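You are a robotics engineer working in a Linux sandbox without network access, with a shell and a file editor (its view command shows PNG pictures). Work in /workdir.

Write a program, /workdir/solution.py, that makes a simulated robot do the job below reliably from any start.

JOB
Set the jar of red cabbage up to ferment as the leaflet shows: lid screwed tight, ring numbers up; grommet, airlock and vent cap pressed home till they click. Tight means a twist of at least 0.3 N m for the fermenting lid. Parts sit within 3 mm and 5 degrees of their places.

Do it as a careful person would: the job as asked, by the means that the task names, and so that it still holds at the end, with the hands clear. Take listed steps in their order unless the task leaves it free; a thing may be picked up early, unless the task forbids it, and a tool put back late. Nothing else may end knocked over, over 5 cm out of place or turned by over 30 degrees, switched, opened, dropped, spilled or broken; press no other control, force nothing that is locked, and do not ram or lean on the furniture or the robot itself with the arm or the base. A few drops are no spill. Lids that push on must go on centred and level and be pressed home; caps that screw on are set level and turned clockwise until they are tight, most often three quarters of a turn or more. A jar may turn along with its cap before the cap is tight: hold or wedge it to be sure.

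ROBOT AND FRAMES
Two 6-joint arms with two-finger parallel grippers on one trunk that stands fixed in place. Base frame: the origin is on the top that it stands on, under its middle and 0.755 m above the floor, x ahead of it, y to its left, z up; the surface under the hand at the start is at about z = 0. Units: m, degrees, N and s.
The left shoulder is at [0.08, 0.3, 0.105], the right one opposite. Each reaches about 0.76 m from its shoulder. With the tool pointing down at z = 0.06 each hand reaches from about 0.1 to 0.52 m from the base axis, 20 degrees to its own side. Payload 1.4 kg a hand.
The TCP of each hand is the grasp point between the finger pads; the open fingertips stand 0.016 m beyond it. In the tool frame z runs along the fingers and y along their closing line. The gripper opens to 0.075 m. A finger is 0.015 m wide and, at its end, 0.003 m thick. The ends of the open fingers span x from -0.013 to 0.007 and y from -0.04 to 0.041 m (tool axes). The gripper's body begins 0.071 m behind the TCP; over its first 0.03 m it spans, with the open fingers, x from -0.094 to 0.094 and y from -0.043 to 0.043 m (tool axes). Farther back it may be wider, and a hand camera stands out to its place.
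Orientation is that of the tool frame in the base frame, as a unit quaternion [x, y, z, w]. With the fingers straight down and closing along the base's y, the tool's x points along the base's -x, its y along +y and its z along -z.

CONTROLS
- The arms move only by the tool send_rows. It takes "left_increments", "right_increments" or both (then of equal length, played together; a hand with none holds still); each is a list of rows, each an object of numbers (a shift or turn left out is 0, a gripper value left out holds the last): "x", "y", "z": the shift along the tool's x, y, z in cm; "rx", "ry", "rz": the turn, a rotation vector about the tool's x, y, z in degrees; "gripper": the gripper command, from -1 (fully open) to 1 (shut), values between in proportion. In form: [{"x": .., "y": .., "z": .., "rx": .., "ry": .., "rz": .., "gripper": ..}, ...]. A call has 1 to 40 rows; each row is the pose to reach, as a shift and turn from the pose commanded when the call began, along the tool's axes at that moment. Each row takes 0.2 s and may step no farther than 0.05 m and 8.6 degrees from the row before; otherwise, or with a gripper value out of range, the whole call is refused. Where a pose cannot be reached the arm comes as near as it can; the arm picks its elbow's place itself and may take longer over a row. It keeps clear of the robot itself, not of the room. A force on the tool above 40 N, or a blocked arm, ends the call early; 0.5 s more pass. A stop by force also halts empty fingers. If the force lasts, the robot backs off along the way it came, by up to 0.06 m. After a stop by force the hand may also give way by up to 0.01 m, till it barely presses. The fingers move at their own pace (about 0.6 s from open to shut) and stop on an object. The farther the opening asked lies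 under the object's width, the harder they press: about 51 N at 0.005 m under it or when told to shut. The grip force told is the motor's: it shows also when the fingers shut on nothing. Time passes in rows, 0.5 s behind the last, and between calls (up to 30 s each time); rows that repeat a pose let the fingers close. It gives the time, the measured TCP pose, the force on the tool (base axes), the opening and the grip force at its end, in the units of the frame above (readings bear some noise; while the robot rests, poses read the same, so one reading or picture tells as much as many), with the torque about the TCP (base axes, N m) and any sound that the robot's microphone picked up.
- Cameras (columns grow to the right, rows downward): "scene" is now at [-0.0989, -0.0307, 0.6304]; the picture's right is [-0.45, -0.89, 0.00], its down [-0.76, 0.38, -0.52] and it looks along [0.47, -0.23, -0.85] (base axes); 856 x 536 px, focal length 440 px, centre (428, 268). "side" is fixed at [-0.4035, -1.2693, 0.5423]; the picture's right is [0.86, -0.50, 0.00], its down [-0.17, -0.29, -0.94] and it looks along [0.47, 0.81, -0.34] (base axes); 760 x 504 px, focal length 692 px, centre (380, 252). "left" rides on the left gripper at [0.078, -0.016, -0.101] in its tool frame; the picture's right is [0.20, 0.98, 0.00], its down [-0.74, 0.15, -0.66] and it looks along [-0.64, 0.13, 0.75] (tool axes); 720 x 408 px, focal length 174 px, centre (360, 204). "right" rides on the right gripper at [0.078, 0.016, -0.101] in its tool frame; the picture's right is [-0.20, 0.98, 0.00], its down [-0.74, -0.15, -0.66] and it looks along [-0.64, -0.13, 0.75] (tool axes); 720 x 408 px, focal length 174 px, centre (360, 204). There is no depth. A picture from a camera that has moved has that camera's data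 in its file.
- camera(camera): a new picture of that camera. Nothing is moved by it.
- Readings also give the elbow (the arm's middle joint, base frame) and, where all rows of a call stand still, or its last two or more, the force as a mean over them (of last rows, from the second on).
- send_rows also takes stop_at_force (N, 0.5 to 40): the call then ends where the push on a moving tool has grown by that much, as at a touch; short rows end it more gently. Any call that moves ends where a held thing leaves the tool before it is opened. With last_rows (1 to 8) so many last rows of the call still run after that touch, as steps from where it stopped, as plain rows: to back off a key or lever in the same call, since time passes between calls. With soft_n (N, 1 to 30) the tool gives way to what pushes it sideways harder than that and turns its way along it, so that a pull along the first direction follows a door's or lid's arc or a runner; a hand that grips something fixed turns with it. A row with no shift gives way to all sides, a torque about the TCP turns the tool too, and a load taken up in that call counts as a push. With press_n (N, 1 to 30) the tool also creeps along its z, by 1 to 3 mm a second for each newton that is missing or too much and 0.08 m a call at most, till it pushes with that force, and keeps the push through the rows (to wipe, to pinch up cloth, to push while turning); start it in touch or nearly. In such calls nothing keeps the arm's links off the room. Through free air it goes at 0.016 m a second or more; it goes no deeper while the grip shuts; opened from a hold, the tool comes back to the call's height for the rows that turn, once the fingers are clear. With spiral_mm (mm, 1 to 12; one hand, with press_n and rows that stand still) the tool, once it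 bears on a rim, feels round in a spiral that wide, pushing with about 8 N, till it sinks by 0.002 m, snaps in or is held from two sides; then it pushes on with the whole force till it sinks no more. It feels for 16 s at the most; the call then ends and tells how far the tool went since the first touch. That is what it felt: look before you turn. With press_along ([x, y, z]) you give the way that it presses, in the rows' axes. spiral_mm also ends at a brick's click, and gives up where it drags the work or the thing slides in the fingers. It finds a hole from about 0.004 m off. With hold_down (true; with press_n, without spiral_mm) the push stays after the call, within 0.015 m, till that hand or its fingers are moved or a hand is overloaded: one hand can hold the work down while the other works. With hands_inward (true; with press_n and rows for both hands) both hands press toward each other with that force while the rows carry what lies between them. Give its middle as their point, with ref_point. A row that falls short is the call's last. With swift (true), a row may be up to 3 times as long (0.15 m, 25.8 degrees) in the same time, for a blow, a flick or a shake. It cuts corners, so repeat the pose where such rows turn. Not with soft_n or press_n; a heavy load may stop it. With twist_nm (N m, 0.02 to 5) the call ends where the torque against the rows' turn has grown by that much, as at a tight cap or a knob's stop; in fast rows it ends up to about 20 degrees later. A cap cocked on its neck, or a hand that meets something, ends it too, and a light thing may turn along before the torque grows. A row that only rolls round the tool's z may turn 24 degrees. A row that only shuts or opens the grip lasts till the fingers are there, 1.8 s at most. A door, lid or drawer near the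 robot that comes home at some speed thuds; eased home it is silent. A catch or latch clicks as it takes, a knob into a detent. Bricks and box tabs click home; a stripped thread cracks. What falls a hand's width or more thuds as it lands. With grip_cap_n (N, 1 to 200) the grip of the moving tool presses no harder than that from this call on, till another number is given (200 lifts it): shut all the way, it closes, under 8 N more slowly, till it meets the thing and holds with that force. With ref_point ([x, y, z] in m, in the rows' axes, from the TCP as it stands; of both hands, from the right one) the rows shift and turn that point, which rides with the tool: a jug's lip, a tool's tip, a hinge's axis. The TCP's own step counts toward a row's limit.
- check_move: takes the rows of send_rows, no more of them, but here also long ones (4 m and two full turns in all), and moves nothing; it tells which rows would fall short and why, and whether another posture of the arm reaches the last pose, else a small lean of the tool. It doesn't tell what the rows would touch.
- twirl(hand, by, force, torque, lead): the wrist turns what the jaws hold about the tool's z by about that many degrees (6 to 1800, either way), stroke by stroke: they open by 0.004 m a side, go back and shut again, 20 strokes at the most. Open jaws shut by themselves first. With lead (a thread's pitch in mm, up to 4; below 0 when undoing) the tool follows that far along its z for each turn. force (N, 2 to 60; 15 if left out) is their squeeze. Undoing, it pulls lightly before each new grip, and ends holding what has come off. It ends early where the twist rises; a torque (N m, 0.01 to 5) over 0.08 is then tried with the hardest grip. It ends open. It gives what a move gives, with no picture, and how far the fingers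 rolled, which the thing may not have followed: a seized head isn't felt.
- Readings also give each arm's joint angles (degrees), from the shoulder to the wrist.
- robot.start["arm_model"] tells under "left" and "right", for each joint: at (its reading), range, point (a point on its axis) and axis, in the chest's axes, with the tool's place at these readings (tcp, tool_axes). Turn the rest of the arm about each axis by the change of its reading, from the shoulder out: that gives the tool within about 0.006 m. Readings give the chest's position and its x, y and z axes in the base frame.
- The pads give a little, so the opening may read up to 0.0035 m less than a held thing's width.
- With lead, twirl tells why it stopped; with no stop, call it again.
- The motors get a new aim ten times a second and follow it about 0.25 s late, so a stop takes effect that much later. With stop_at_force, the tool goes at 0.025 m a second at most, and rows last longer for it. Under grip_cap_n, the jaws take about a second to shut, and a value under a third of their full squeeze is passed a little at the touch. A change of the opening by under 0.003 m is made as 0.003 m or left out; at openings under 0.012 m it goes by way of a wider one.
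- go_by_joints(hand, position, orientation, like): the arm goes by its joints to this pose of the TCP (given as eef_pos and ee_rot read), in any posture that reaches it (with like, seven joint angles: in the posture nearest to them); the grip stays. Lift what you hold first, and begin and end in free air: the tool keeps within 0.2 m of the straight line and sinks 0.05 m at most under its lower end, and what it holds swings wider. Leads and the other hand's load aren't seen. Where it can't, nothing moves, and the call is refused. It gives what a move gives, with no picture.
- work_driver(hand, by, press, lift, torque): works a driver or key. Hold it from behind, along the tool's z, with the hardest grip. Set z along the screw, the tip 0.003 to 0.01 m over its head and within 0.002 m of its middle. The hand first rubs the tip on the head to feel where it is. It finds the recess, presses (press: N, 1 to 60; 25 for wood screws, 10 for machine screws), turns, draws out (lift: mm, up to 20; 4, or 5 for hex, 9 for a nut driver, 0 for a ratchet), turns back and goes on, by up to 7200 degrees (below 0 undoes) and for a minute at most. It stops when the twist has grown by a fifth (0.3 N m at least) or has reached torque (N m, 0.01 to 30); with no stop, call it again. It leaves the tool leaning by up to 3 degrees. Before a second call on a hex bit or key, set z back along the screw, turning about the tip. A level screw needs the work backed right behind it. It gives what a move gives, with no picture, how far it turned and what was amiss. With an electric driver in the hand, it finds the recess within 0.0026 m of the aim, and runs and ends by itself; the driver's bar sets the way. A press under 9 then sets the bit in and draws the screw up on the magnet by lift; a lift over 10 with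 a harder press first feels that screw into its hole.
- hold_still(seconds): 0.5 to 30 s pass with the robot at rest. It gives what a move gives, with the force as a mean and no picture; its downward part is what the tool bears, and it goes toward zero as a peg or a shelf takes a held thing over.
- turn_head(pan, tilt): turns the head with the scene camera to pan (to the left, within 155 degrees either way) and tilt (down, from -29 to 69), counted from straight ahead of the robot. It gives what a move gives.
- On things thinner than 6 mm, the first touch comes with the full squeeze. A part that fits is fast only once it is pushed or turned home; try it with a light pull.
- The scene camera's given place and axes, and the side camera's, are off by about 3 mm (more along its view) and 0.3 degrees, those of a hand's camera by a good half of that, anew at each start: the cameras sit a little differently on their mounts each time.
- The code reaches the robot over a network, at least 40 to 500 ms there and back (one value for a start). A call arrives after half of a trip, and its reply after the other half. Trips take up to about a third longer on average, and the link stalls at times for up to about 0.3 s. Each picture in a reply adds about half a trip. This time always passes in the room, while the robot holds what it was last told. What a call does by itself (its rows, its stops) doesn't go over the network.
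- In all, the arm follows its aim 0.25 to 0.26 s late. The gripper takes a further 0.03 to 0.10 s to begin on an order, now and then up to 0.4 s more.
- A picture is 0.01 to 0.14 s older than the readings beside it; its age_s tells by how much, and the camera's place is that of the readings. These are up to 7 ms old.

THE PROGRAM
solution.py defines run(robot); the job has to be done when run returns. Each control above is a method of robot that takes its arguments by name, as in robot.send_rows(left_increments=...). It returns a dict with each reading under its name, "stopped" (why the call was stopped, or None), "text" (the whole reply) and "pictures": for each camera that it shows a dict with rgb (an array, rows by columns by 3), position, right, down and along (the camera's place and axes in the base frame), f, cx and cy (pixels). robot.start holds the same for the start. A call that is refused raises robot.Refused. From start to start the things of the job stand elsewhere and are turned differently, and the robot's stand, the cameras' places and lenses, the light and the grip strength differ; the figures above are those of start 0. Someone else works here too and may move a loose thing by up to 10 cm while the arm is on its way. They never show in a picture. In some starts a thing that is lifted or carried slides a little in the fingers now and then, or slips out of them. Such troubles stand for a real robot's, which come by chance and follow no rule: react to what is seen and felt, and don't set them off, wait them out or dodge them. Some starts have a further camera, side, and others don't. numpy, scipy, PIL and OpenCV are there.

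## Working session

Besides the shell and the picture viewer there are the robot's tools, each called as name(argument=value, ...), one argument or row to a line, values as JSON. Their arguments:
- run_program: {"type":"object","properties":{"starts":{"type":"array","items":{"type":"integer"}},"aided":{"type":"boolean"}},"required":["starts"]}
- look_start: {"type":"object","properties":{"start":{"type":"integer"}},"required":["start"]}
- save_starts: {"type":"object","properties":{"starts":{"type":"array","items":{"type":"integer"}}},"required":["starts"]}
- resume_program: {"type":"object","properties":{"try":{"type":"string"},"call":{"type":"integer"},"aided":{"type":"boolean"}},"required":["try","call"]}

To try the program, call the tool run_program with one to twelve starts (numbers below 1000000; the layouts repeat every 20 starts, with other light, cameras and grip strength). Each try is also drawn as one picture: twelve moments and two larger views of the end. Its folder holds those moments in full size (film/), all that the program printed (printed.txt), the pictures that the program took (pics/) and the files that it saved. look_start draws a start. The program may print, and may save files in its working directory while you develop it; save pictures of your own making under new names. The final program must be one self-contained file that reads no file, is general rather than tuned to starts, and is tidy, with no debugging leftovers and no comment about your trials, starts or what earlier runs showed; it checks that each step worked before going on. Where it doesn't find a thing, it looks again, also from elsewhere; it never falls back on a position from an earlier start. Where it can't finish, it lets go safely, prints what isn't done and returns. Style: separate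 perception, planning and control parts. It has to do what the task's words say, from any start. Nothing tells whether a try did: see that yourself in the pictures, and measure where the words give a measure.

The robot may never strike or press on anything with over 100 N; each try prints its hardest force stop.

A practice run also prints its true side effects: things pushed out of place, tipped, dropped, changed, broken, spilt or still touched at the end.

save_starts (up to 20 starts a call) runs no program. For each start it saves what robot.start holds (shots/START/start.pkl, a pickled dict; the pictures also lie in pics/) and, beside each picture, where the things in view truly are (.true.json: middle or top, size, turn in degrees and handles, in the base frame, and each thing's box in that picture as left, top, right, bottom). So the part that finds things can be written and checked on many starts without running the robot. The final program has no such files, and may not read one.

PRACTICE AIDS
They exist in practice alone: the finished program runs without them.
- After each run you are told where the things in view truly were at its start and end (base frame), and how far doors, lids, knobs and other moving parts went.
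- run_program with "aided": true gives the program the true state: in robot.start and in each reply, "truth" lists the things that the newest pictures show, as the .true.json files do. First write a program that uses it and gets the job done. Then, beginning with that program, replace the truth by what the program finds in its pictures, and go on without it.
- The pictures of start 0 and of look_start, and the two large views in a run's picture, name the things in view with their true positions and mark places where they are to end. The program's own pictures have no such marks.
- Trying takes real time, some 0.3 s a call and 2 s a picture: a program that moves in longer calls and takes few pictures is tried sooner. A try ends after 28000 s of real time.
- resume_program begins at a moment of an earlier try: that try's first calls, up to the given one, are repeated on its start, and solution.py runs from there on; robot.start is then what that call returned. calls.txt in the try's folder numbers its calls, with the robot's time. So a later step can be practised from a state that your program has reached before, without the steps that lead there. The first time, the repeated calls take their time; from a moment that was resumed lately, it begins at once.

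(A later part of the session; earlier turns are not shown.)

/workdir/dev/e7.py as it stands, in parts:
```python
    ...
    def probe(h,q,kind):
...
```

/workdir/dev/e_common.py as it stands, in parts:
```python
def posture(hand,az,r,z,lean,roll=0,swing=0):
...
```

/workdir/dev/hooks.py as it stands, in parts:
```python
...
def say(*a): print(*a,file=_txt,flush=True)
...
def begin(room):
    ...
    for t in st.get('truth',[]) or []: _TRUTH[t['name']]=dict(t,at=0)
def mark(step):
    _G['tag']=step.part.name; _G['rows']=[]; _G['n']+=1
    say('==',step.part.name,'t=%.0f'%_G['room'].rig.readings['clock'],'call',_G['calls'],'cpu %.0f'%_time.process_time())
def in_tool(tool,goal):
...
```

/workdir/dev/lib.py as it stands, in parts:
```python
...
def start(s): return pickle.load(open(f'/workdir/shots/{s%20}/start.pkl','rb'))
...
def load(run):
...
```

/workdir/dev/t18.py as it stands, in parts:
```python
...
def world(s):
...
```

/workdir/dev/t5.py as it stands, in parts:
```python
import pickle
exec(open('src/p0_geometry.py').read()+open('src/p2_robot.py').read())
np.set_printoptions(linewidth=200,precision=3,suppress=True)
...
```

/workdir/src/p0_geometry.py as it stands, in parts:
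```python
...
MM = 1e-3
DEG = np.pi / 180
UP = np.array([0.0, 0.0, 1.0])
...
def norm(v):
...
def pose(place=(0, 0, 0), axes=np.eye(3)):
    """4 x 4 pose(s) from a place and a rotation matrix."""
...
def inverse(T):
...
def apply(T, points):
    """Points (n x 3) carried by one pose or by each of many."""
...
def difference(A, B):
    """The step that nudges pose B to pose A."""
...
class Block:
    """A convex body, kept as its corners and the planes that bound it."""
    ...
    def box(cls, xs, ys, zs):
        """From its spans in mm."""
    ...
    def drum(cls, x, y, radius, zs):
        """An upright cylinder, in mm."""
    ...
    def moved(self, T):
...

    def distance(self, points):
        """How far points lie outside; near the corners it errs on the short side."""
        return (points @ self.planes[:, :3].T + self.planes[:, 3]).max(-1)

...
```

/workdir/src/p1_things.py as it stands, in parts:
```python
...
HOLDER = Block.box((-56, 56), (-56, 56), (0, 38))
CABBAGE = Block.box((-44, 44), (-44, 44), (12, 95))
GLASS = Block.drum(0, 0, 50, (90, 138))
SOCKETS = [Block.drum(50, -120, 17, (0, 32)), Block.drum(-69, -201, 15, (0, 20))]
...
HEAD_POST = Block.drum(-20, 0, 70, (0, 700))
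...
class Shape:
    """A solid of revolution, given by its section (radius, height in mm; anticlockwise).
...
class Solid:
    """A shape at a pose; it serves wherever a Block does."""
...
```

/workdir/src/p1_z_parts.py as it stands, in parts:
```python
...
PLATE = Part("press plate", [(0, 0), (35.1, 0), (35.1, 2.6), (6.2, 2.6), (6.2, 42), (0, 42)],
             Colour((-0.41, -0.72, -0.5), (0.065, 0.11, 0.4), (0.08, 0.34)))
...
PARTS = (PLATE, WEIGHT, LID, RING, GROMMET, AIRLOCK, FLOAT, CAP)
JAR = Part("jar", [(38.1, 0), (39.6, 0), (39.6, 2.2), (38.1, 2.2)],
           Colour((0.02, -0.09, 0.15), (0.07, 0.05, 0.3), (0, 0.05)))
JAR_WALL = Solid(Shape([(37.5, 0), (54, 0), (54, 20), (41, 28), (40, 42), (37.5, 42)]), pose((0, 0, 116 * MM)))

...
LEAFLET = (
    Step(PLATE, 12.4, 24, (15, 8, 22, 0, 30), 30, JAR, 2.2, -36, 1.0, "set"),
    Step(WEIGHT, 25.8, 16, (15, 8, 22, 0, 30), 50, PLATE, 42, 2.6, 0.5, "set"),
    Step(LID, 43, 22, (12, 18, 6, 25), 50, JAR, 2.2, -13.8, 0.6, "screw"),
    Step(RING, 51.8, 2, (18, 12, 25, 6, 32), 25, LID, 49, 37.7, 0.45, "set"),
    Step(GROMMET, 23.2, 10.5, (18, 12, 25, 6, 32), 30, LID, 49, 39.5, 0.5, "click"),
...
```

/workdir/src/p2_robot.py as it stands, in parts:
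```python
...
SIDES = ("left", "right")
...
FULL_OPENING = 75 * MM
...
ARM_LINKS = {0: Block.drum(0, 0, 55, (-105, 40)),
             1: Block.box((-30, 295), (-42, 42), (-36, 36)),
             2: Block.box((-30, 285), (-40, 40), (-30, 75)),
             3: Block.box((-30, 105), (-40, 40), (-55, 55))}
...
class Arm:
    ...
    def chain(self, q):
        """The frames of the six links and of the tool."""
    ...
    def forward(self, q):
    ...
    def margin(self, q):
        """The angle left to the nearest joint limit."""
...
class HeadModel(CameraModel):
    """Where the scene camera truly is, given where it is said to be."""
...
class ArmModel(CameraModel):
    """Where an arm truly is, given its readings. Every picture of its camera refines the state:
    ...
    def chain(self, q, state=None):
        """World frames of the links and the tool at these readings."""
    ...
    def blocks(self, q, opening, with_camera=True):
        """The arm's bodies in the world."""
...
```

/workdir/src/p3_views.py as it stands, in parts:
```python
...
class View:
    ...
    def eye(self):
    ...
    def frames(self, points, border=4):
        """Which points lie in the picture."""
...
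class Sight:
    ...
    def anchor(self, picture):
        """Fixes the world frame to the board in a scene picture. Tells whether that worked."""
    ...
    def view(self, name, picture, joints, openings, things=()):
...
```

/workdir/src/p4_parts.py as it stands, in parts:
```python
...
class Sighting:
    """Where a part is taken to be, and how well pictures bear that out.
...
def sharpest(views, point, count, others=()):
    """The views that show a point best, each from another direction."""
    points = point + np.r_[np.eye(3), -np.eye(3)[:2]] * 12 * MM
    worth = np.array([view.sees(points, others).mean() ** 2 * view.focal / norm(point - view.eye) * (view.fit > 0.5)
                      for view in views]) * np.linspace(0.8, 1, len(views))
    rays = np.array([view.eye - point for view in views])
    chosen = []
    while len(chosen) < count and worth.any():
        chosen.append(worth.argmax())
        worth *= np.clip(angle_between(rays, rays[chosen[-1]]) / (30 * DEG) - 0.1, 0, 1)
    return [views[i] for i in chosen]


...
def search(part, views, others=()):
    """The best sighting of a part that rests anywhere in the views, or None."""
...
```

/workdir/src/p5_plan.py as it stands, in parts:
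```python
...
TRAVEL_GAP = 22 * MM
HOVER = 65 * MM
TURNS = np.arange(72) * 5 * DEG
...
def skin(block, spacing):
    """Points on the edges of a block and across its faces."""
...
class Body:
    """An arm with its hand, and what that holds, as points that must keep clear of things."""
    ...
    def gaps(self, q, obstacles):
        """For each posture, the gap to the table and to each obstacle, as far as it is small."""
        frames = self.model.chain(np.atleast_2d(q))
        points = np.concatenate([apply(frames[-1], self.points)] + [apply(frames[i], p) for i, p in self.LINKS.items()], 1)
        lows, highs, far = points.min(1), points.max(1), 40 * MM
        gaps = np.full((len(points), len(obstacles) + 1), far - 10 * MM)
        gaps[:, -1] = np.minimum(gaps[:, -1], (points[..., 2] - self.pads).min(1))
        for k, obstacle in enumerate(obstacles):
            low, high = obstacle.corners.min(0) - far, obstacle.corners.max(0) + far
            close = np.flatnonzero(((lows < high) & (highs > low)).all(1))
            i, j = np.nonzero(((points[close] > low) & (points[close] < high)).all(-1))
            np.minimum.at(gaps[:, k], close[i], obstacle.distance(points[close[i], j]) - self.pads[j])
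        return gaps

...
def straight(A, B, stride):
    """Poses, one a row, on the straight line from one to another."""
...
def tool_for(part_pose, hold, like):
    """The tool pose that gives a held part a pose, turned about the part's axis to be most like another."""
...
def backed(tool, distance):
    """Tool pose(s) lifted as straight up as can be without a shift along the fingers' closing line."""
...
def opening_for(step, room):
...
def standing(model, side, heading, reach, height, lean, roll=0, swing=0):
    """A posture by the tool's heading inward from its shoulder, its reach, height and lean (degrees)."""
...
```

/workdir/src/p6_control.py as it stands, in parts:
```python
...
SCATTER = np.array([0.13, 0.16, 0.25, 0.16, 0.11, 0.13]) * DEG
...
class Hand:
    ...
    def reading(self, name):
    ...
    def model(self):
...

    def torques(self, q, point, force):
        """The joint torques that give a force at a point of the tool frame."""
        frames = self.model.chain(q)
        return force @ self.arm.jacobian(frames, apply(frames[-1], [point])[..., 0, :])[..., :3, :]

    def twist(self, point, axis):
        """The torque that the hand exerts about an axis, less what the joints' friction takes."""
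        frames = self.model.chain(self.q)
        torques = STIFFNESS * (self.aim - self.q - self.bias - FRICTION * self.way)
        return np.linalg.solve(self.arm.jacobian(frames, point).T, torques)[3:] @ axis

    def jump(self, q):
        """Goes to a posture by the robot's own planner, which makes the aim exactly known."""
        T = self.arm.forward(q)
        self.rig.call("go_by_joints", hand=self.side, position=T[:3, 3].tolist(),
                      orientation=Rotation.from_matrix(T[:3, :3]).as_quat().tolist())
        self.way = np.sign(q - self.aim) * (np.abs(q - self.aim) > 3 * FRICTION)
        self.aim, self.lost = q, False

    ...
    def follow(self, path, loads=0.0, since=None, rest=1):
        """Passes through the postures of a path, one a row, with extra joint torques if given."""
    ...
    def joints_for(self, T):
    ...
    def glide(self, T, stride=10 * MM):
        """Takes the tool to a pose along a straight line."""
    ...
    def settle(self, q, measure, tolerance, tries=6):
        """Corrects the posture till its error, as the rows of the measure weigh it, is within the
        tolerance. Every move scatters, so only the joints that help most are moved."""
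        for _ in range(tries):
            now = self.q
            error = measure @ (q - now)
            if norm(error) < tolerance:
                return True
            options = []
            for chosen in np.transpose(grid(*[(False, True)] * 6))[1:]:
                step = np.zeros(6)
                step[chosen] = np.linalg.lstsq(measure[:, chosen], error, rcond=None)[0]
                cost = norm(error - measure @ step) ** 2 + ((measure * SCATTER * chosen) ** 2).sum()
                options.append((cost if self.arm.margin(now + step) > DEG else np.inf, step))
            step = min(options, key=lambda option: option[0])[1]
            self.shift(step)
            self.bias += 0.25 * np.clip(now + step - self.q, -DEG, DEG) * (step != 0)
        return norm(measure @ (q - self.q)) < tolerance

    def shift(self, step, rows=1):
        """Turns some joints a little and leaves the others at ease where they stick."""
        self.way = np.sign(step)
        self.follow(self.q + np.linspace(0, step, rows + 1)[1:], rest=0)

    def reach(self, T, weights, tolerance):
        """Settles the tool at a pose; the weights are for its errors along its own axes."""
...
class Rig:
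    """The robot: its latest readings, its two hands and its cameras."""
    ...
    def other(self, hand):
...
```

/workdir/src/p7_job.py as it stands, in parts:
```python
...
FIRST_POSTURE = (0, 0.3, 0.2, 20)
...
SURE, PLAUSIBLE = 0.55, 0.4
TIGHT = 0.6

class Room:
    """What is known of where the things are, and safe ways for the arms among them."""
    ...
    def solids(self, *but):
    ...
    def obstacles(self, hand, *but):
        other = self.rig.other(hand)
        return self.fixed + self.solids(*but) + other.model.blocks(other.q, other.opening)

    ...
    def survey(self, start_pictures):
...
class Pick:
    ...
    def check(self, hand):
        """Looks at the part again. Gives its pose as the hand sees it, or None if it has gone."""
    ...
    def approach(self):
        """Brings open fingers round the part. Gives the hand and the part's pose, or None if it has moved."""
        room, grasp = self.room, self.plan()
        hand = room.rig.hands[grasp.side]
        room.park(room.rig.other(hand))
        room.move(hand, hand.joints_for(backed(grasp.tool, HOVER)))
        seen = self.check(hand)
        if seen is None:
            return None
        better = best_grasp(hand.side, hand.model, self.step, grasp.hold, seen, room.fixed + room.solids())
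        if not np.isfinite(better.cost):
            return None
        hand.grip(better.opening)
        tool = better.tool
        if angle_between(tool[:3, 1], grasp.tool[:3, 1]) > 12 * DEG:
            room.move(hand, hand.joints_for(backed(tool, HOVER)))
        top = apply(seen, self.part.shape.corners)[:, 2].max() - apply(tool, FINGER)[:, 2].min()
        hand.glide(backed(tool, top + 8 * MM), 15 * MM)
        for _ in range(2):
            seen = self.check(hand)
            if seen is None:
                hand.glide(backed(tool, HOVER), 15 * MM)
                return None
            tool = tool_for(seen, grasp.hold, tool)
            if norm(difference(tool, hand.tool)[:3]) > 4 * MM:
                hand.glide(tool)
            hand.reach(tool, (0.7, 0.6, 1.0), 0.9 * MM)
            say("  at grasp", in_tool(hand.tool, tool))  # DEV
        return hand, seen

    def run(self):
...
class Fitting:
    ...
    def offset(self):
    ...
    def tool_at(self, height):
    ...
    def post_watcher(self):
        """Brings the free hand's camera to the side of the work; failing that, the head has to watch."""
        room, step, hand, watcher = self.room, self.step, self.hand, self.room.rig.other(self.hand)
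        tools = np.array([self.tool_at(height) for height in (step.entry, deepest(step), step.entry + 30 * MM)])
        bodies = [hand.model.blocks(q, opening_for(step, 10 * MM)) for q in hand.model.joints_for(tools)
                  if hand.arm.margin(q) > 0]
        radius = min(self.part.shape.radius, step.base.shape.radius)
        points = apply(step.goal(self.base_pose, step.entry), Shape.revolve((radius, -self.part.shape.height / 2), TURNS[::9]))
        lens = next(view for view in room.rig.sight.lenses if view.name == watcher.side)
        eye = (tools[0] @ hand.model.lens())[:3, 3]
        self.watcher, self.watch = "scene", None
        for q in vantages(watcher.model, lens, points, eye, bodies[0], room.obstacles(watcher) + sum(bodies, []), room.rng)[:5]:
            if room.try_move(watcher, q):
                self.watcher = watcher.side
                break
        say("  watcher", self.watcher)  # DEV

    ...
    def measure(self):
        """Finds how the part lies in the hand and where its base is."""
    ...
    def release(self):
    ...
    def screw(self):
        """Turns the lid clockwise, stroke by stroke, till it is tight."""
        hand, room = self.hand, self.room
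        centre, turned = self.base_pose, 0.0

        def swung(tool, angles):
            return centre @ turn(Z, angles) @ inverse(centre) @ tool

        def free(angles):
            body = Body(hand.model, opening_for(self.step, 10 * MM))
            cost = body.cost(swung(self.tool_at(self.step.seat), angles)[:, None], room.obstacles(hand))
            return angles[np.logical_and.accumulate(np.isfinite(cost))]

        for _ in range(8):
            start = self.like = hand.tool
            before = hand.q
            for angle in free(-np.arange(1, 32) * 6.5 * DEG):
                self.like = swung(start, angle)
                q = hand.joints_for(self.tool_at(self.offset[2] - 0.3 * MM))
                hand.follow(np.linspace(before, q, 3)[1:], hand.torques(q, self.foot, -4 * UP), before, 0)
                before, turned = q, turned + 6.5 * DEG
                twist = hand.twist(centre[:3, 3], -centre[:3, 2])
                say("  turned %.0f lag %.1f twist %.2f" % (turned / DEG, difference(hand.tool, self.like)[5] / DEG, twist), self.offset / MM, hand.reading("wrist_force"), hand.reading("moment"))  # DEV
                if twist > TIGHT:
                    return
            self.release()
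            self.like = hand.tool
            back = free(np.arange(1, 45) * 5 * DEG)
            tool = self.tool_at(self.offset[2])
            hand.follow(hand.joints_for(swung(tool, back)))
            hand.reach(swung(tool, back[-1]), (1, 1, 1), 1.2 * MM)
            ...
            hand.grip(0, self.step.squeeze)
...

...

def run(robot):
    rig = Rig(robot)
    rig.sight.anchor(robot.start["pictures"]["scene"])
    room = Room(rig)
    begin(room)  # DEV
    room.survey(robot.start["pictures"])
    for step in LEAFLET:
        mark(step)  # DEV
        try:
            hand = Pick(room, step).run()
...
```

run_program(
  starts=[1,2,3],
  aided=true,
)

```text
start 1: the program ran to its end; ended at 64 s after 253 calls; force stops 0; side effects: none; picture: runs/016_start1/film.png
truly, at the start (base frame, m): press plate middle [0.199, 0.048, 0.033], turned -81.0 degrees; stoneware weight middle [0.404, 0.101, 0.028], turned 124.0 degrees; day counter ring middle [0.297, -0.27, 0.017], turned 18.0 degrees; airlock float middle [0.201, -0.288, 0.026], turned 96.0 degrees; fermenting lid middle [0.232, 0.204, 0.037], turned 37.0 degrees; grommet middle [0.286, -0.198, 0.021], turned -130.0 degrees; airlock middle [0.4, -0.219, 0.028], turned -162.0 degrees; vent cap middle [0.214, -0.349, 0.018], turned 71.0 degrees; jar of red cabbage middle [0.3, -0.07, 0.075], turned -90.0 degrees; fermenting board middle [0.3, -0.07, 0.019], turned -90.0 degrees; candlestick middle [0.693, 0.319, 0.07], turned -79.0 degrees; dinner candle middle [0.693, 0.32, 0.238], turned 105.0 degrees; candlestick middle [0.678, 0.48, 0.07], turned -92.0 degrees; dinner candle middle [0.678, 0.482, 0.238], turned 93.0 degrees; leaflet middle [0.665, 0.0, 0.133], turned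 -90.0 degrees; serving turntable middle [0.644, -0.636, 0.022], turned to -0.0 degrees (shut 0.0, open 360.0)
truly, at the end (base frame, m): press plate middle [0.199, 0.048, 0.033], turned -81.0 degrees; stoneware weight middle [0.404, 0.101, 0.028], turned 124.0 degrees; day counter ring middle [0.297, -0.27, 0.017], turned 18.0 degrees; airlock float middle [0.201, -0.288, 0.026], turned 96.0 degrees; fermenting lid middle [0.232, 0.204, 0.037], turned 37.0 degrees; grommet middle [0.286, -0.198, 0.021], turned -130.0 degrees; airlock middle [0.4, -0.219, 0.028], turned -162.0 degrees; vent cap middle [0.214, -0.349, 0.018], turned 71.0 degrees; jar of red cabbage middle [0.3, -0.07, 0.075], turned -90.0 degrees; fermenting board middle [0.3, -0.07, 0.019], turned -90.0 degrees; dinner candle middle [0.693, 0.32, 0.238], turned 105.0 degrees; dinner candle middle [0.678, 0.482, 0.238], turned 93.0 degrees; candlestick middle [0.693, 0.319, 0.07], turned -79.0 degrees; candlestick middle [0.678, 0.48, 0.07], turned -92.0 degrees; leaflet middle [0.665, 0.0, 0.133], turned -90.0 degrees
truly, parts that move: serving turntable turns from 0 (shut) to 360 (open) degrees: -0 at the start, -0 to -0 on the way, -0 at the end

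start 2: the program ran to its end; ended at 110 s after 253 calls; force stops 0; side effects: none; picture: runs/016_start2/film.png
truly, at the start (base frame, m): press plate middle [0.443, 0.018, 0.028], turned -7.0 degrees; stoneware weight middle [0.402, 0.161, 0.028], turned -66.0 degrees; day counter ring middle [0.382, -0.223, 0.017], turned 83.0 degrees; airlock float middle [0.181, -0.026, 0.026], turned -6.0 degrees; fermenting lid middle [0.221, 0.323, 0.037], turned -179.0 degrees; grommet middle [0.256, -0.263, 0.021], turned 170.0 degrees; airlock middle [0.285, -0.187, 0.028], turned -110.0 degrees; vent cap middle [0.26, -0.058, 0.018], turned -128.0 degrees; serving turntable middle [0.614, -0.414, 0.022], turned to -0.0 degrees (shut 0.0, open 360.0); jar of red cabbage middle [0.3, 0.03, 0.075], turned -90.0 degrees; candlestick middle [0.667, 0.4, 0.07], turned -90.0 degrees; fermenting board middle [0.3, 0.03, 0.019], turned -90.0 degrees; dinner candle middle [0.667, 0.402, 0.238], turned 94.0 degrees; salt shaker middle [0.605, -0.523, 0.06], turned -82.0 degrees; leaflet middle [0.665, 0.1, 0.133], turned -90.0 degrees; pepper shaker middle [0.656, -0.515, 0.06], turned -82.0 degrees
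truly, at the end (base frame, m): press plate middle [0.443, 0.018, 0.028], turned -7.0 degrees; stoneware weight middle [0.402, 0.161, 0.028], turned -66.0 degrees; day counter ring middle [0.382, -0.223, 0.017], turned 83.0 degrees; airlock float middle [0.181, -0.026, 0.026], turned -6.0 degrees; fermenting lid middle [0.221, 0.323, 0.037], turned -179.0 degrees; grommet middle [0.256, -0.263, 0.021], turned 170.0 degrees; airlock middle [0.285, -0.187, 0.028], turned -110.0 degrees; vent cap middle [0.26, -0.058, 0.018], turned -128.0 degrees; jar of red cabbage middle [0.3, 0.03, 0.075], turned -90.0 degrees; fermenting board middle [0.3, 0.03, 0.019], turned -90.0 degrees; dinner candle middle [0.667, 0.402, 0.238], turned 94.0 degrees; candlestick middle [0.667, 0.4, 0.07], turned -90.0 degrees; leaflet middle [0.665, 0.1, 0.133], turned -90.0 degrees; dinner candle middle [0.7, 0.58, 0.238], turned 95.0 degrees
truly, parts that move: serving turntable turns from 0 (shut) to 360 (open) degrees: -0 at the start, -0 to -0 on the way, -0 at the end

start 3: the program ran to its end; ended at 72 s after 253 calls; force stops 0; side effects: none; picture: runs/016_start3/film.png
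truly, at the start (base frame, m): press plate middle [0.278, 0.068, 0.033], turned -64.0 degrees; stoneware weight middle [0.401, 0.103, 0.028], turned -86.0 degrees; day counter ring middle [0.184, -0.242, 0.017], turned -108.0 degrees; airlock float middle [0.324, -0.245, 0.026], turned -108.0 degrees; fermenting lid middle [0.199, 0.187, 0.037], turned -85.0 degrees; grommet middle [0.315, -0.173, 0.021], turned -90.0 degrees; airlock middle [0.413, -0.305, 0.028], turned -59.0 degrees; vent cap middle [0.346, -0.32, 0.018], turned 99.0 degrees; jar of red cabbage middle [0.3, -0.07, 0.075], turned -90.0 degrees; candlestick middle [0.645, 0.319, 0.07], turned -73.0 degrees; dinner candle middle [0.645, 0.32, 0.238], turned 111.0 degrees; fermenting board middle [0.3, -0.07, 0.019], turned -90.0 degrees; candlestick middle [0.649, 0.474, 0.07], turned -83.0 degrees; dinner candle middle [0.649, 0.475, 0.238], turned 101.0 degrees; leaflet middle [0.665, 0.0, 0.133], turned -90.0 degrees
truly, at the end (base frame, m): press plate middle [0.278, 0.068, 0.033], turned -64.0 degrees; stoneware weight middle [0.401, 0.103, 0.028], turned -86.0 degrees; day counter ring middle [0.184, -0.242, 0.017], turned -108.0 degrees; airlock float middle [0.324, -0.245, 0.026], turned -108.0 degrees; fermenting lid middle [0.199, 0.187, 0.037], turned -85.0 degrees; grommet middle [0.315, -0.173, 0.021], turned -90.0 degrees; airlock middle [0.413, -0.305, 0.028], turned -59.0 degrees; vent cap middle [0.346, -0.32, 0.018], turned 99.0 degrees; jar of red cabbage middle [0.3, -0.07, 0.075], turned -90.0 degrees; fermenting board middle [0.3, -0.07, 0.019], turned -90.0 degrees; dinner candle middle [0.645, 0.32, 0.238], turned 111.0 degrees; candlestick middle [0.645, 0.319, 0.07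], turned -73.0 degrees; dinner candle middle [0.649, 0.475, 0.238], turned 101.0 degrees; candlestick middle [0.649, 0.474, 0.07], turned -83.0 degrees; leaflet middle [0.665, 0.0, 0.133], turned -90.0 degrees
```

```bash
cd /workdir && cat > dev/t20.py <<'E'
from t18 import *
import re,collections
D=sum([pickle.load(open(f'runs/016_start{s}/probe.pkl','rb')) for s in (1,2,3)],[])
print(collections.Counter((d[0],re.sub(r'[-\d.]+','#',d[4])[:150]) for d in D).most_common(14))
st,base,models,loose=world(1)
for m in models.values(): m.state[:]=0
m=models['left']; b=Body(m,FULL_OPENING)
np.set_printoptions(precision=0)
for kind in('self','post','other'):
    R=[]
    for k,side,q,qo,t in D:
        if k!=kind: continue
        bad='meet' in t; F=m.chain(q); P=apply(F[-1],b.points)
        if kind=='self': g=[(ARM_LINKS[i].moved(F[i]).distance(P)-b.pads[:len(P)]).min() for i in (0,1)]
        elif kind=='post': g=[b.gaps(q,[HEAD_POST.moved(base)])[0,0]]
        else: g=[b.gaps(q,models['right'].blocks(qo,FULL_OPENING))[0,:-1].min()]
        R.append([bad,min(g)*1e3,*np.array(g)*1e3,*q/DEG])
    R=np.array(R); print(kind,'bad',np.sort(R[R[:,0]==1,1])[::-1][:25]); print('  ok',np.sort(R[R[:,0]==0,1])[:40])
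    if kind=='self': B=R[R[:,0]==1]; print(B[np.argsort(-B[:,1])][:14])
E
python3 dev/t20.py
```

```text
[(('self', 'every row is in reach'), 289), (('other', 'every row is in reach'), 184), (('post', 'every row is in reach'), 146), (('self', "left hand would fall short: row # (row #: the arm would meet the robot's body; short by # m and # degrees; no clear posture reaches the last pose from"), 91), (('other', 'left hand would fall short: row # (row #: the arm would meet the other arm; short by # m and # degrees; no clear posture reaches the last pose from he'), 26), (('self', "left hand would fall short: row # (row #: the arm would meet the robot's body; short by # m and # degrees; another posture of the arm reaches the last"), 7), (('self', 'left hand would fall short: row # (row #: joint # at its end (# is at the shoulder); short by # m and # degrees; another posture of the arm reaches th'), 3), (('post', "left hand would fall short: row # (row #: the arm would meet the robot's body; short by # m and # degrees; no clear posture reaches the last pose from"), 2), (('post', 'left hand would fall short: row # (row #: joint # at its end (# is at the shoulder); short by # m and # degrees; another posture of the arm reaches th'), 1), (('post', 'left hand would fall short: row # (row #: joint #, # at its end (# is at the shoulder); short by # m and # degrees; another posture of the arm reaches'), 1)]
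self bad [112.  64.  14.   6.   2.  -1.  -1.  -1.  -2.  -2.  -3.  -3.  -3.  -4.  -6.  -7.  -7.  -7.  -8.  -8.  -8.  -9. -10. -10. -11.]
  ok [-39. -35. -35. -34. -30. -20. -18. -18. -16. -16. -14. -13. -11. -10.  -9.  -9.  -9.  -9.  -8.  -5.  -5.  -2.  -2.  -2.  -2.  -1.  -1.  -1.  -0.   0.   1.   1.   1.   1.   1.   2.   2.   2.   3.
   3.]
[[   1.  112.  112.  116. -100.  -96.   91.   97.   -1.   73.]
 [   1.   64.   73.   64.  -96.  -92.   98.   84.    0.   32.]
 [   1.   14.   16.   14.  -95. -116.  136.   40.   25.  -22.]
 [   1.    6.   24.    6. -101.  -96.  114.   85.    6.   21.]
 [   1.    2.   14.    2.  -58. -125.  144.   32.   -4.    0.]
 [   1.   -1.    2.   -1.  -23. -127.  139.   69.    5.   49.]
 [   1.   -1.   15.   -1.  -52. -105.  121.   94.   -1.  -78.]
 [   1.   -1.   -1.    4.  -59.  -91.  125.   84.    5.   44.]
 [   1.   -2.   -2.   -1.  -24. -141.  122.   94.  -21.  -40.]
 [   1.   -2.    6.   -2.  -69. -144.  139.   71.  -21.  101.]
 [   1.   -3.    3.   -3.  -89. -121.  122.   90.    0.   39.]
 [   1.   -3.   -3.   -2.   -6. -147.  129.   81.  -17.  -49.]
 [   1.   -3.    4.   -3.  -49. -133.  132.   83.   -3.  -77.]
 [   1.   -4.   -1.   -4.  -85. -125.  126.   85.    3.   39.]]
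post bad [ 16. -18.]
  ok [-19. -19. -18. -17. -17. -17. -17. -17. -17. -16. -15. -15. -15. -14. -14. -14. -13. -13. -13. -12. -12. -12. -12. -12. -12. -11. -11. -10. -10. -10.  -9.  -9.  -9.  -9.  -9.  -8.  -8.  -8.  -8.
  -8.]
other bad [ 27.  24.  16.  14.  13.  12.  11.  10.   3.  -5.  -7.  -8.  -8.  -8.  -8.  -8. -10. -11. -13. -14. -16. -16. -16. -19. -20.]
  ok [-16. -15. -14. -13. -12. -10.  -9.  -9.  -8.  -6.  -6.  -5.  -3.  -3.  -3.  -2.  -1.  -1.  -1.  -1.  -1.  -0.  -0.   0.   0.   1.   1.   2.   2.   2.   3.   3.   4.   4.   4.   4.   4.   4.   4.
   5.]
```

```bash
cd /workdir && cat >> dev/t20.py <<'E'
print()
names=['f-','f+','body','drum','cam','stalk','base','upper','fore','wrist']
for k,side,q,qo,t in D:
    if k=='other' and 'meet' in t:
        B=models['right'].blocks(qo,FULL_OPENING); A=m.blocks(q,FULL_OPENING)
        G=np.array([[min(y.distance(skin(x,.01)).min(),x.distance(skin(y,.01)).min()) for y in B] for x in A])*1e3
        i,j=np.unravel_index(G.argmin(),G.shape); g=b.gaps(q,B)[0,:-1].min()*1e3
        path=min(b.gaps(qq,B)[0,:-1].min() for qq in m.arm.joints_for(straight(m.arm.forward(standing(m,'left',*FIRST_POSTURE)),m.arm.forward(q),.01)) if np.isfinite(qq).all())*1e3
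        if g>-6: print('%.0f path %.0f'%(g,path),names[i],names[j],'%.0f'%G.min(),re.search(r'short by (\S+) m',t)[1],q/DEG)
    if k in('self','post') and 'meet' in t and q[0]<-90*DEG: print(k,b.gaps(q,[HEAD_POST.moved(base)])[0,0]*1e3,q/DEG,re.search(r'short by (\S+) m',t)[1])
E
python3 dev/t20.py | tail -22
```

```text
self 30.0 [-112. -148.  136.   76.   27.   -7.] 0.129
self -13.010974048595406 [ -95. -116.  136.   40.   25.  -22.] 0.123
self -65.19760650159999 [-100.  -96.   91.   97.   -1.   73.] 0.006
self 30.0 [-107. -151.  121.   97.   24.    2.] 0.025
self 30.0 [-107. -143.  131.   92.   35.   -3.] 0.042
16 path 16 wrist body 23 0.004 [-51. -88.  81.  85.   1.  61.]
self 12.99013321305418 [-116. -121.  125.   71.   27.   -7.] 0.14
self -54.06363902872451 [-93. -91. 121.  88.   8. -17.] 0.115
self -13.09343482638605 [ -93. -106.  126.   78.    4.   14.] 0.088
self 30.0 [-150. -121.  140.   89.   39.  -31.] 0.121
self 30.0 [-115. -135.  122.   92.   21.  -13.] 0.072
self -66.50794762036465 [-96. -92.  98.  84.   0.  32.] 0.005
self 30.0 [-108. -125.  140.   86.   43.  -17.] 0.089
self 30.0 [ -96. -123.  125.   91.    0.   48.] 0.073
self 30.0 [-112. -136.  122.   94.   22.   -8.] 0.057
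post 16.114707732887304 [-120. -132.  134.   53.   30.    4.] 0.176
27 path 27 body f+ 28 0.015 [-53. -93.  88.  79.  -4.  76.]
13 path 13 wrist body 20 0.008 [-53. -95.  93.  58.  37.  25.]
11 path 11 body f+ 11 0.031 [-59. -94.  91.  65.  24. -15.]
14 path 14 body f+ 17 0.022 [-56. -94.  88.  66.  12.  73.]
12 path 12 wrist f+ 19 0.046 [-58. -89.  89.  69.  16.  55.]
3 path 3 wrist body 6 0.017 [-56. -91.  84.  63.  20.  41.]
```

```bash
cd /workdir && python3 - <<'E'
p='src/p0_geometry.py'; s=open(p).read()
s=s.replace('''    def distance(self, points):
        """How far points lie outside; near''','''    def grown(self, margin):
        return Block(self.corners, self.planes - (0, 0, 0, margin))

    def distance(self, points):
        """How far points lie outside; near''')
open(p,'w').write(s)

p='src/p5_plan.py'; s=open(p).read()
s=s.replace('''        """For each posture, the gap to the table and to each obstacle, as far as it is small."""''','''        """For each posture, the gap to each obstacle, to the arm itself and to the table, as far as it is small."""''')
s=s.replace('''        gaps = np.full((len(points), len(obstacles) + 1), far - 10 * MM)
        gaps[:, -1] = np.minimum(gaps[:, -1], (points[..., 2] - self.pads).min(1))
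''','''        gaps = np.full((len(points), len(obstacles) + 2), far - 10 * MM)
        gaps[:, -1] = np.minimum(gaps[:, -1], (points[..., 2] - self.pads).min(1))
        for i in (0, 1):
            own = ARM_LINKS[i].distance(apply(inverse(frames[i]) @ frames[-1], self.HAND)).min(1)
            gaps[:, -2] = np.minimum(gaps[:, -2], own - SELF_GAP)
''')
s=s.replace('''HOVER = 65 * MM''','''SELF_GAP = 14 * MM
HOVER = 65 * MM''')
open(p,'w').write(s)

p='src/p1_things.py'; s=open(p).read()
s=s.replace("CABBAGE = Block.box((-44, 44), (-44, 44), (12, 95))\nGLASS = Block.drum(0, 0, 50, (90, 138))","CABBAGE = Block.box((-44, 44), (-44, 44), (12, 86))\nGLASS = Block.drum(0, 0, 50, (80, 138))")
open(p,'w').write(s)

p='src/p1_z_parts.py'; s=open(p).read()
s=s.replace("JAR_WALL = Solid(Shape([(37.5, 0), (54, 0), (54, 20), (41, 28), (40, 42), (37.5, 42)]), pose((0, 0, 116 * MM)))","JAR_WALL = Solid(Shape([(37.5, 0), (54, 0), (54, 30), (41, 38), (40, 52), (37.5, 52)]), pose((0, 0, 111 * MM)))")
s=s.replace("30, JAR, 2.2, -36, 1.0","30, JAR, 2.2, -42.5, 1.0").replace("50, PLATE, 42, 2.6, 0.5","50, PLATE, 42, 3.2, 0.5").replace("50, JAR, 2.2, -13.8, 0.6","50, JAR, 2.2, -13.6, 0.6")
open(p,'w').write(s)

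p='src/p6_control.py'; s=open(p).read()
s=s.replace('''                step[chosen] = np.linalg.lstsq(measure[:, chosen], error, rcond=None)[0]
                cost = norm(error - measure @ step) ** 2 + ((measure * SCATTER * chosen) ** 2).sum()
''','''                rates, damping = measure[:, chosen], (0.012 ** 2) * np.eye(chosen.sum())
                step[chosen] = np.linalg.solve(rates.T @ rates + damping, rates.T @ error)
                cost = error @ (error - measure @ step) + ((measure * SCATTER * chosen) ** 2).sum()
''')
s=s.replace('''        self.way = np.sign(step)
        self.follow(self.q + np.linspace(0, step, rows + 1)[1:], rest=0)
''','''        self.way = np.sign(step)
        self.follow(self.q + np.linspace(0, step, rows + int(np.abs(step).sum() / (3 * DEG)) + 1)[1:], rest=0)
''')
a=s.index('    def twist(self'); b=s.index('    def jump(self')
s=s[:a]+'''    def twist(self, point):
        """The torque about the vertical through a point, anticlockwise, that acts on the hand."""
        return (self.reading("moment") + np.cross(self.tool[:3, 3] - point, self.reading("wrist_force")))[2]

'''+s[b:]
open(p,'w').write(s)

p='src/p4_parts.py'; s=open(p).read()
s=s.replace('''    rays = np.array([view.eye - point for view in views])
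''','''    rays = np.array([view.eye - point for view in views])
''')
open(p,'w').write(s)

p='src/p7_job.py'; s=open(p).read()
s=s.replace("return self.fixed + self.solids(*but) + other.model.blocks(other.q, other.opening)","return self.fixed + self.solids(*but) + other.clearing(other.q)")
s=s.replace('''        bodies = [hand.model.blocks(q, opening_for(step, 10 * MM)) for q in hand.model.joints_for(tools)
                  if hand.arm.margin(q) > 0]
''','''        postures = [q for q in hand.model.joints_for(tools) if hand.arm.margin(q) > 0]
        hiding = hand.model.blocks(postures[0], hand.opening)
        obstacles = room.obstacles(watcher) + [block for q in postures for block in hand.clearing(q)]
''')
s=s.replace("eye, bodies[0], room.obstacles(watcher) + sum(bodies, []), room.rng)","eye, hiding, obstacles, room.rng)")
a=s.index("            start = self.like = hand.tool"); b=s.index("            self.release()\n            self.like = hand.tool")
s=s[:a]+'''            start = self.like = hand.tool
            before, angles = hand.q, list(free(-np.arange(1, 32) * 6.5 * DEG))
            while angles:
                count = 3 if len(twists) < 3 or twists[-1] < np.median(twists) + 0.08 else 1
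                path = []
                for angle in angles[:count]:
                    self.like = swung(start, angle)
                    path.append(hand.joints_for(self.tool_at(self.offset[2] - 0.3 * MM)))
                path, angles = np.array(path), angles[count:]
                hand.follow(path, hand.torques(path, self.foot, -4 * UP), before, 0)
                before, turned = path[-1], turned + len(path) * 6.5 * DEG
                twists.append(hand.twist(centre[:3, 3]))
                say("  turned %.0f lag %.1f twist %.2f" % (turned / DEG, difference(hand.tool, self.like)[5] / DEG, twists[-1]), self.offset / MM, hand.reading("wrist_force"), hand.reading("moment"))  # DEV
                if twists[-1] > TIGHT:
                    return
'''+s[b:]
s=s.replace("centre, turned = self.base_pose, 0.0","centre, turned, twists = self.base_pose, 0.0, []")
s=s.replace("TIGHT = 0.6","TIGHT = 0.62")
s=s.replace('''        for _ in range(2):
            seen = self.check(hand)
            if seen is None:
                hand.glide(backed(tool, HOVER), 15 * MM)
                return None
            tool = tool_for(seen, grasp.hold, tool)
            if norm(difference(tool, hand.tool)[:3]) > 4 * MM:
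                hand.glide(tool)
            hand.reach(tool, (0.7, 0.6, 1.0), 0.9 * MM)
            say("  at grasp", in_tool(hand.tool, tool))  # DEV
        return hand, seen
''','''        for last in (False, True):
            seen = self.check(hand)
            if seen is None:
                hand.glide(backed(tool, HOVER), 15 * MM)
                return None
            tool = tool_for(seen, grasp.hold, tool)
            if last:
                hand.reach(tool, (0.7, 0.6, 1.0), 0.9 * MM)
            else:
                hand.glide(backed(tool, 1 * MM))
            say("  at grasp", in_tool(hand.tool, tool))  # DEV
        return hand, seen
''')
s=s.replace('''def run(robot):
    rig = Rig(robot)
    rig.sight.anchor(robot.start["pictures"]["scene"])
    room = Room(rig)
    begin(room)  # DEV
    room.survey(robot.start["pictures"])
    for step in LEAFLET:
        mark(step)  # DEV
''','''def prepare(robot):
    rig = Rig(robot)
    rig.sight.anchor(robot.start["pictures"]["scene"])
    room = Room(rig)
    begin(room)  # DEV
    room.survey(robot.start["pictures"])
    return room


def run(robot):
    room = prepare(robot)
    rig = room.rig
    for step in LEAFLET:
        if step.part in room.placed: continue  # DEV
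        mark(step)  # DEV
''')
open(p,'w').write(s)

p='src/p6_control.py'; s=open(p).read()
s=s.replace('''    def torques(self, q, point, force):''','''    def clearing(self, q):
        """The room that the other arm has to leave to this one in a posture."""
        return [block.grown(SELF_GAP) for block in self.model.blocks(q, self.opening)]

    def torques(self, q, point, force):''')
open(p,'w').write(s)

p='dev/hooks.py'; s=open(p).read()
s=s.replace('''def mark(step):
    _G['tag']=step.part.name; _G['rows']=[]; _G['n']+=1
''','''def _key(r): return '%.1f_%.4f_%.4f'%(r['clock'],r['left_eef_pos'][0],r['right_eef_pos'][0])
def save_state():
    room=_G['room']; rig=room.rig; st=rig.robot.start
    d=dict(start={k:st[k] for k in('arm_model','chest position')},pictures={c:st['pictures'][c] for c in SIDES},base=rig.sight.base,gains=rig.sight.gains,
        models={k:{a:getattr(m,a) for a in('state','cov','seen_at') if hasattr(m,a)} for k,m in rig.sight.models.items()},
        hands={k:{a:getattr(h,a) for a in('aim','bias','way','load','lost')} for k,h in rig.hands.items()},calls=_G['calls'],truth=_TRUTH,
        loose={p.name:(s.T,s.cov) for p,s in room.loose.items()},placed={p.name:(s.T,s.cov) for p,s in room.placed.items()})
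    _pk.dump(d,open('state_%s.pkl'%_key(rig.readings),'wb'))
_prepare=prepare
def prepare(robot):
    if robot.start['clock']<1: return _prepare(robot)
    import glob
    d=_pk.load(open(glob.glob('/workdir/runs/*/state_%s.pkl'%_key(robot.start))[0],'rb'))
    robot.start.update(d['start']); robot.start['pictures']=d['pictures']; rig=Rig(robot); S=rig.sight; S.base,S.gains=d['base'],d['gains']
    S.models={l.name:ArmModel(S.arms[l.name],S.base,l.told) for l in S.lenses}; S.models['scene']=HeadModel(S.base)
    for k,x in d['models'].items(): S.models[k].__dict__.update(x)
    for k,x in d['hands'].items(): rig.hands[k].__dict__.update(x)
    room=Room(rig); P={p.name:p for p in(*PARTS,JAR)}; _G['calls']=d['calls']; _TRUTH.update(d['truth'])
    room.loose,room.placed=({P[n]:Sighting(P[n],*x) for n,x in d[k].items()} for k in('loose','placed'))
    begin(room); return room
def mark(step):
    _G['tag']=step.part.name; _G['rows']=[]; _G['n']=LEAFLET.index(step)+1; save_state()
''')
open(p,'w').write(s)
E
python3 - <<'E'
import sys; sys.path.insert(0,'/workdir/dev')
from lib import *
print(sharpest([],np.zeros(3),2))
E
dev/build.sh dev/hooks.py; python3 dev/t19.py 2 3 2>&1 | tail -20
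```

```text
[]
2092 solution.py
2 [-0.3  -0.03]
  press plate       left  r0 2 0.0s vant 43 0.6s dist 172 elev 19 own elev 36 cross 115 r1 2 r2 4 0.2s
  stoneware weight  left  r0 2 0.0s vant 43 0.7s dist 184 elev 15 own elev 47 cross 105 r1 3 r2 3 0.3s
  fermenting lid    left  r0 2 0.0s vant 43 0.9s dist 191 elev 20 own elev 46 cross 83 r1 2 r2 3 0.1s
  day counter ring  right r0 2 0.0s vant 43 0.7s dist 169 elev 20 own elev 34 cross 87 r1 2 r2 3 0.1s
  grommet           right r0 2 0.0s vant 43 0.7s dist 134 elev 20 own elev 37 cross 115 r1 2 r2 3 0.1s
  airlock           right r0 2 0.0s vant 43 0.6s dist 126 elev 24 own elev -8 cross 96 r1 2 r2 3 0.2s
  airlock float     left  r0 3 0.3s vant 43 0.7s dist 123 elev 20 own elev 28 cross 106 r1 2 r2 4 0.3s
  vent cap          right r0 2 0.0s vant 43 0.6s dist 86 elev 19 own elev 24 cross 129 r1 2 r2 4 0.3s
3 [-0.3   0.07]
  press plate       right r0 3 0.1s vant 4 0.5s dist 242 elev 22 own elev 43 cross 136 r1 2 r2 3 0.1s
  stoneware weight  left  r0 2 0.0s vant 43 0.6s dist 169 elev 19 own elev 41 cross 106 r1 2 r2 3 0.1s
  fermenting lid    right r0 2 0.0s vant 0 0.7s
  day counter ring  left  r0 3 0.2s vant 5 0.6s dist 235 elev 25 own elev 27 cross 133 r1 2 r2 4 0.2s
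  grommet           right r0 2 0.0s vant 43 0.6s dist 123 elev 16 own elev 30 cross 88 r1 2 r2 3 0.1s
  airlock           right r0 2 0.0s vant 43 0.5s dist 121 elev 25 own elev 2 cross 97 r1 2 r2 3 0.1s
  airlock float     right r0 2 0.0s vant 43 0.6s dist 111 elev 24 own elev 28 cross 99 r1 2 r2 3 0.1s
  vent cap          right r0 2 0.0s vant 43 0.5s dist 141 elev 16 own elev 23 cross 127 r1 2 r2 3 0.1s
```

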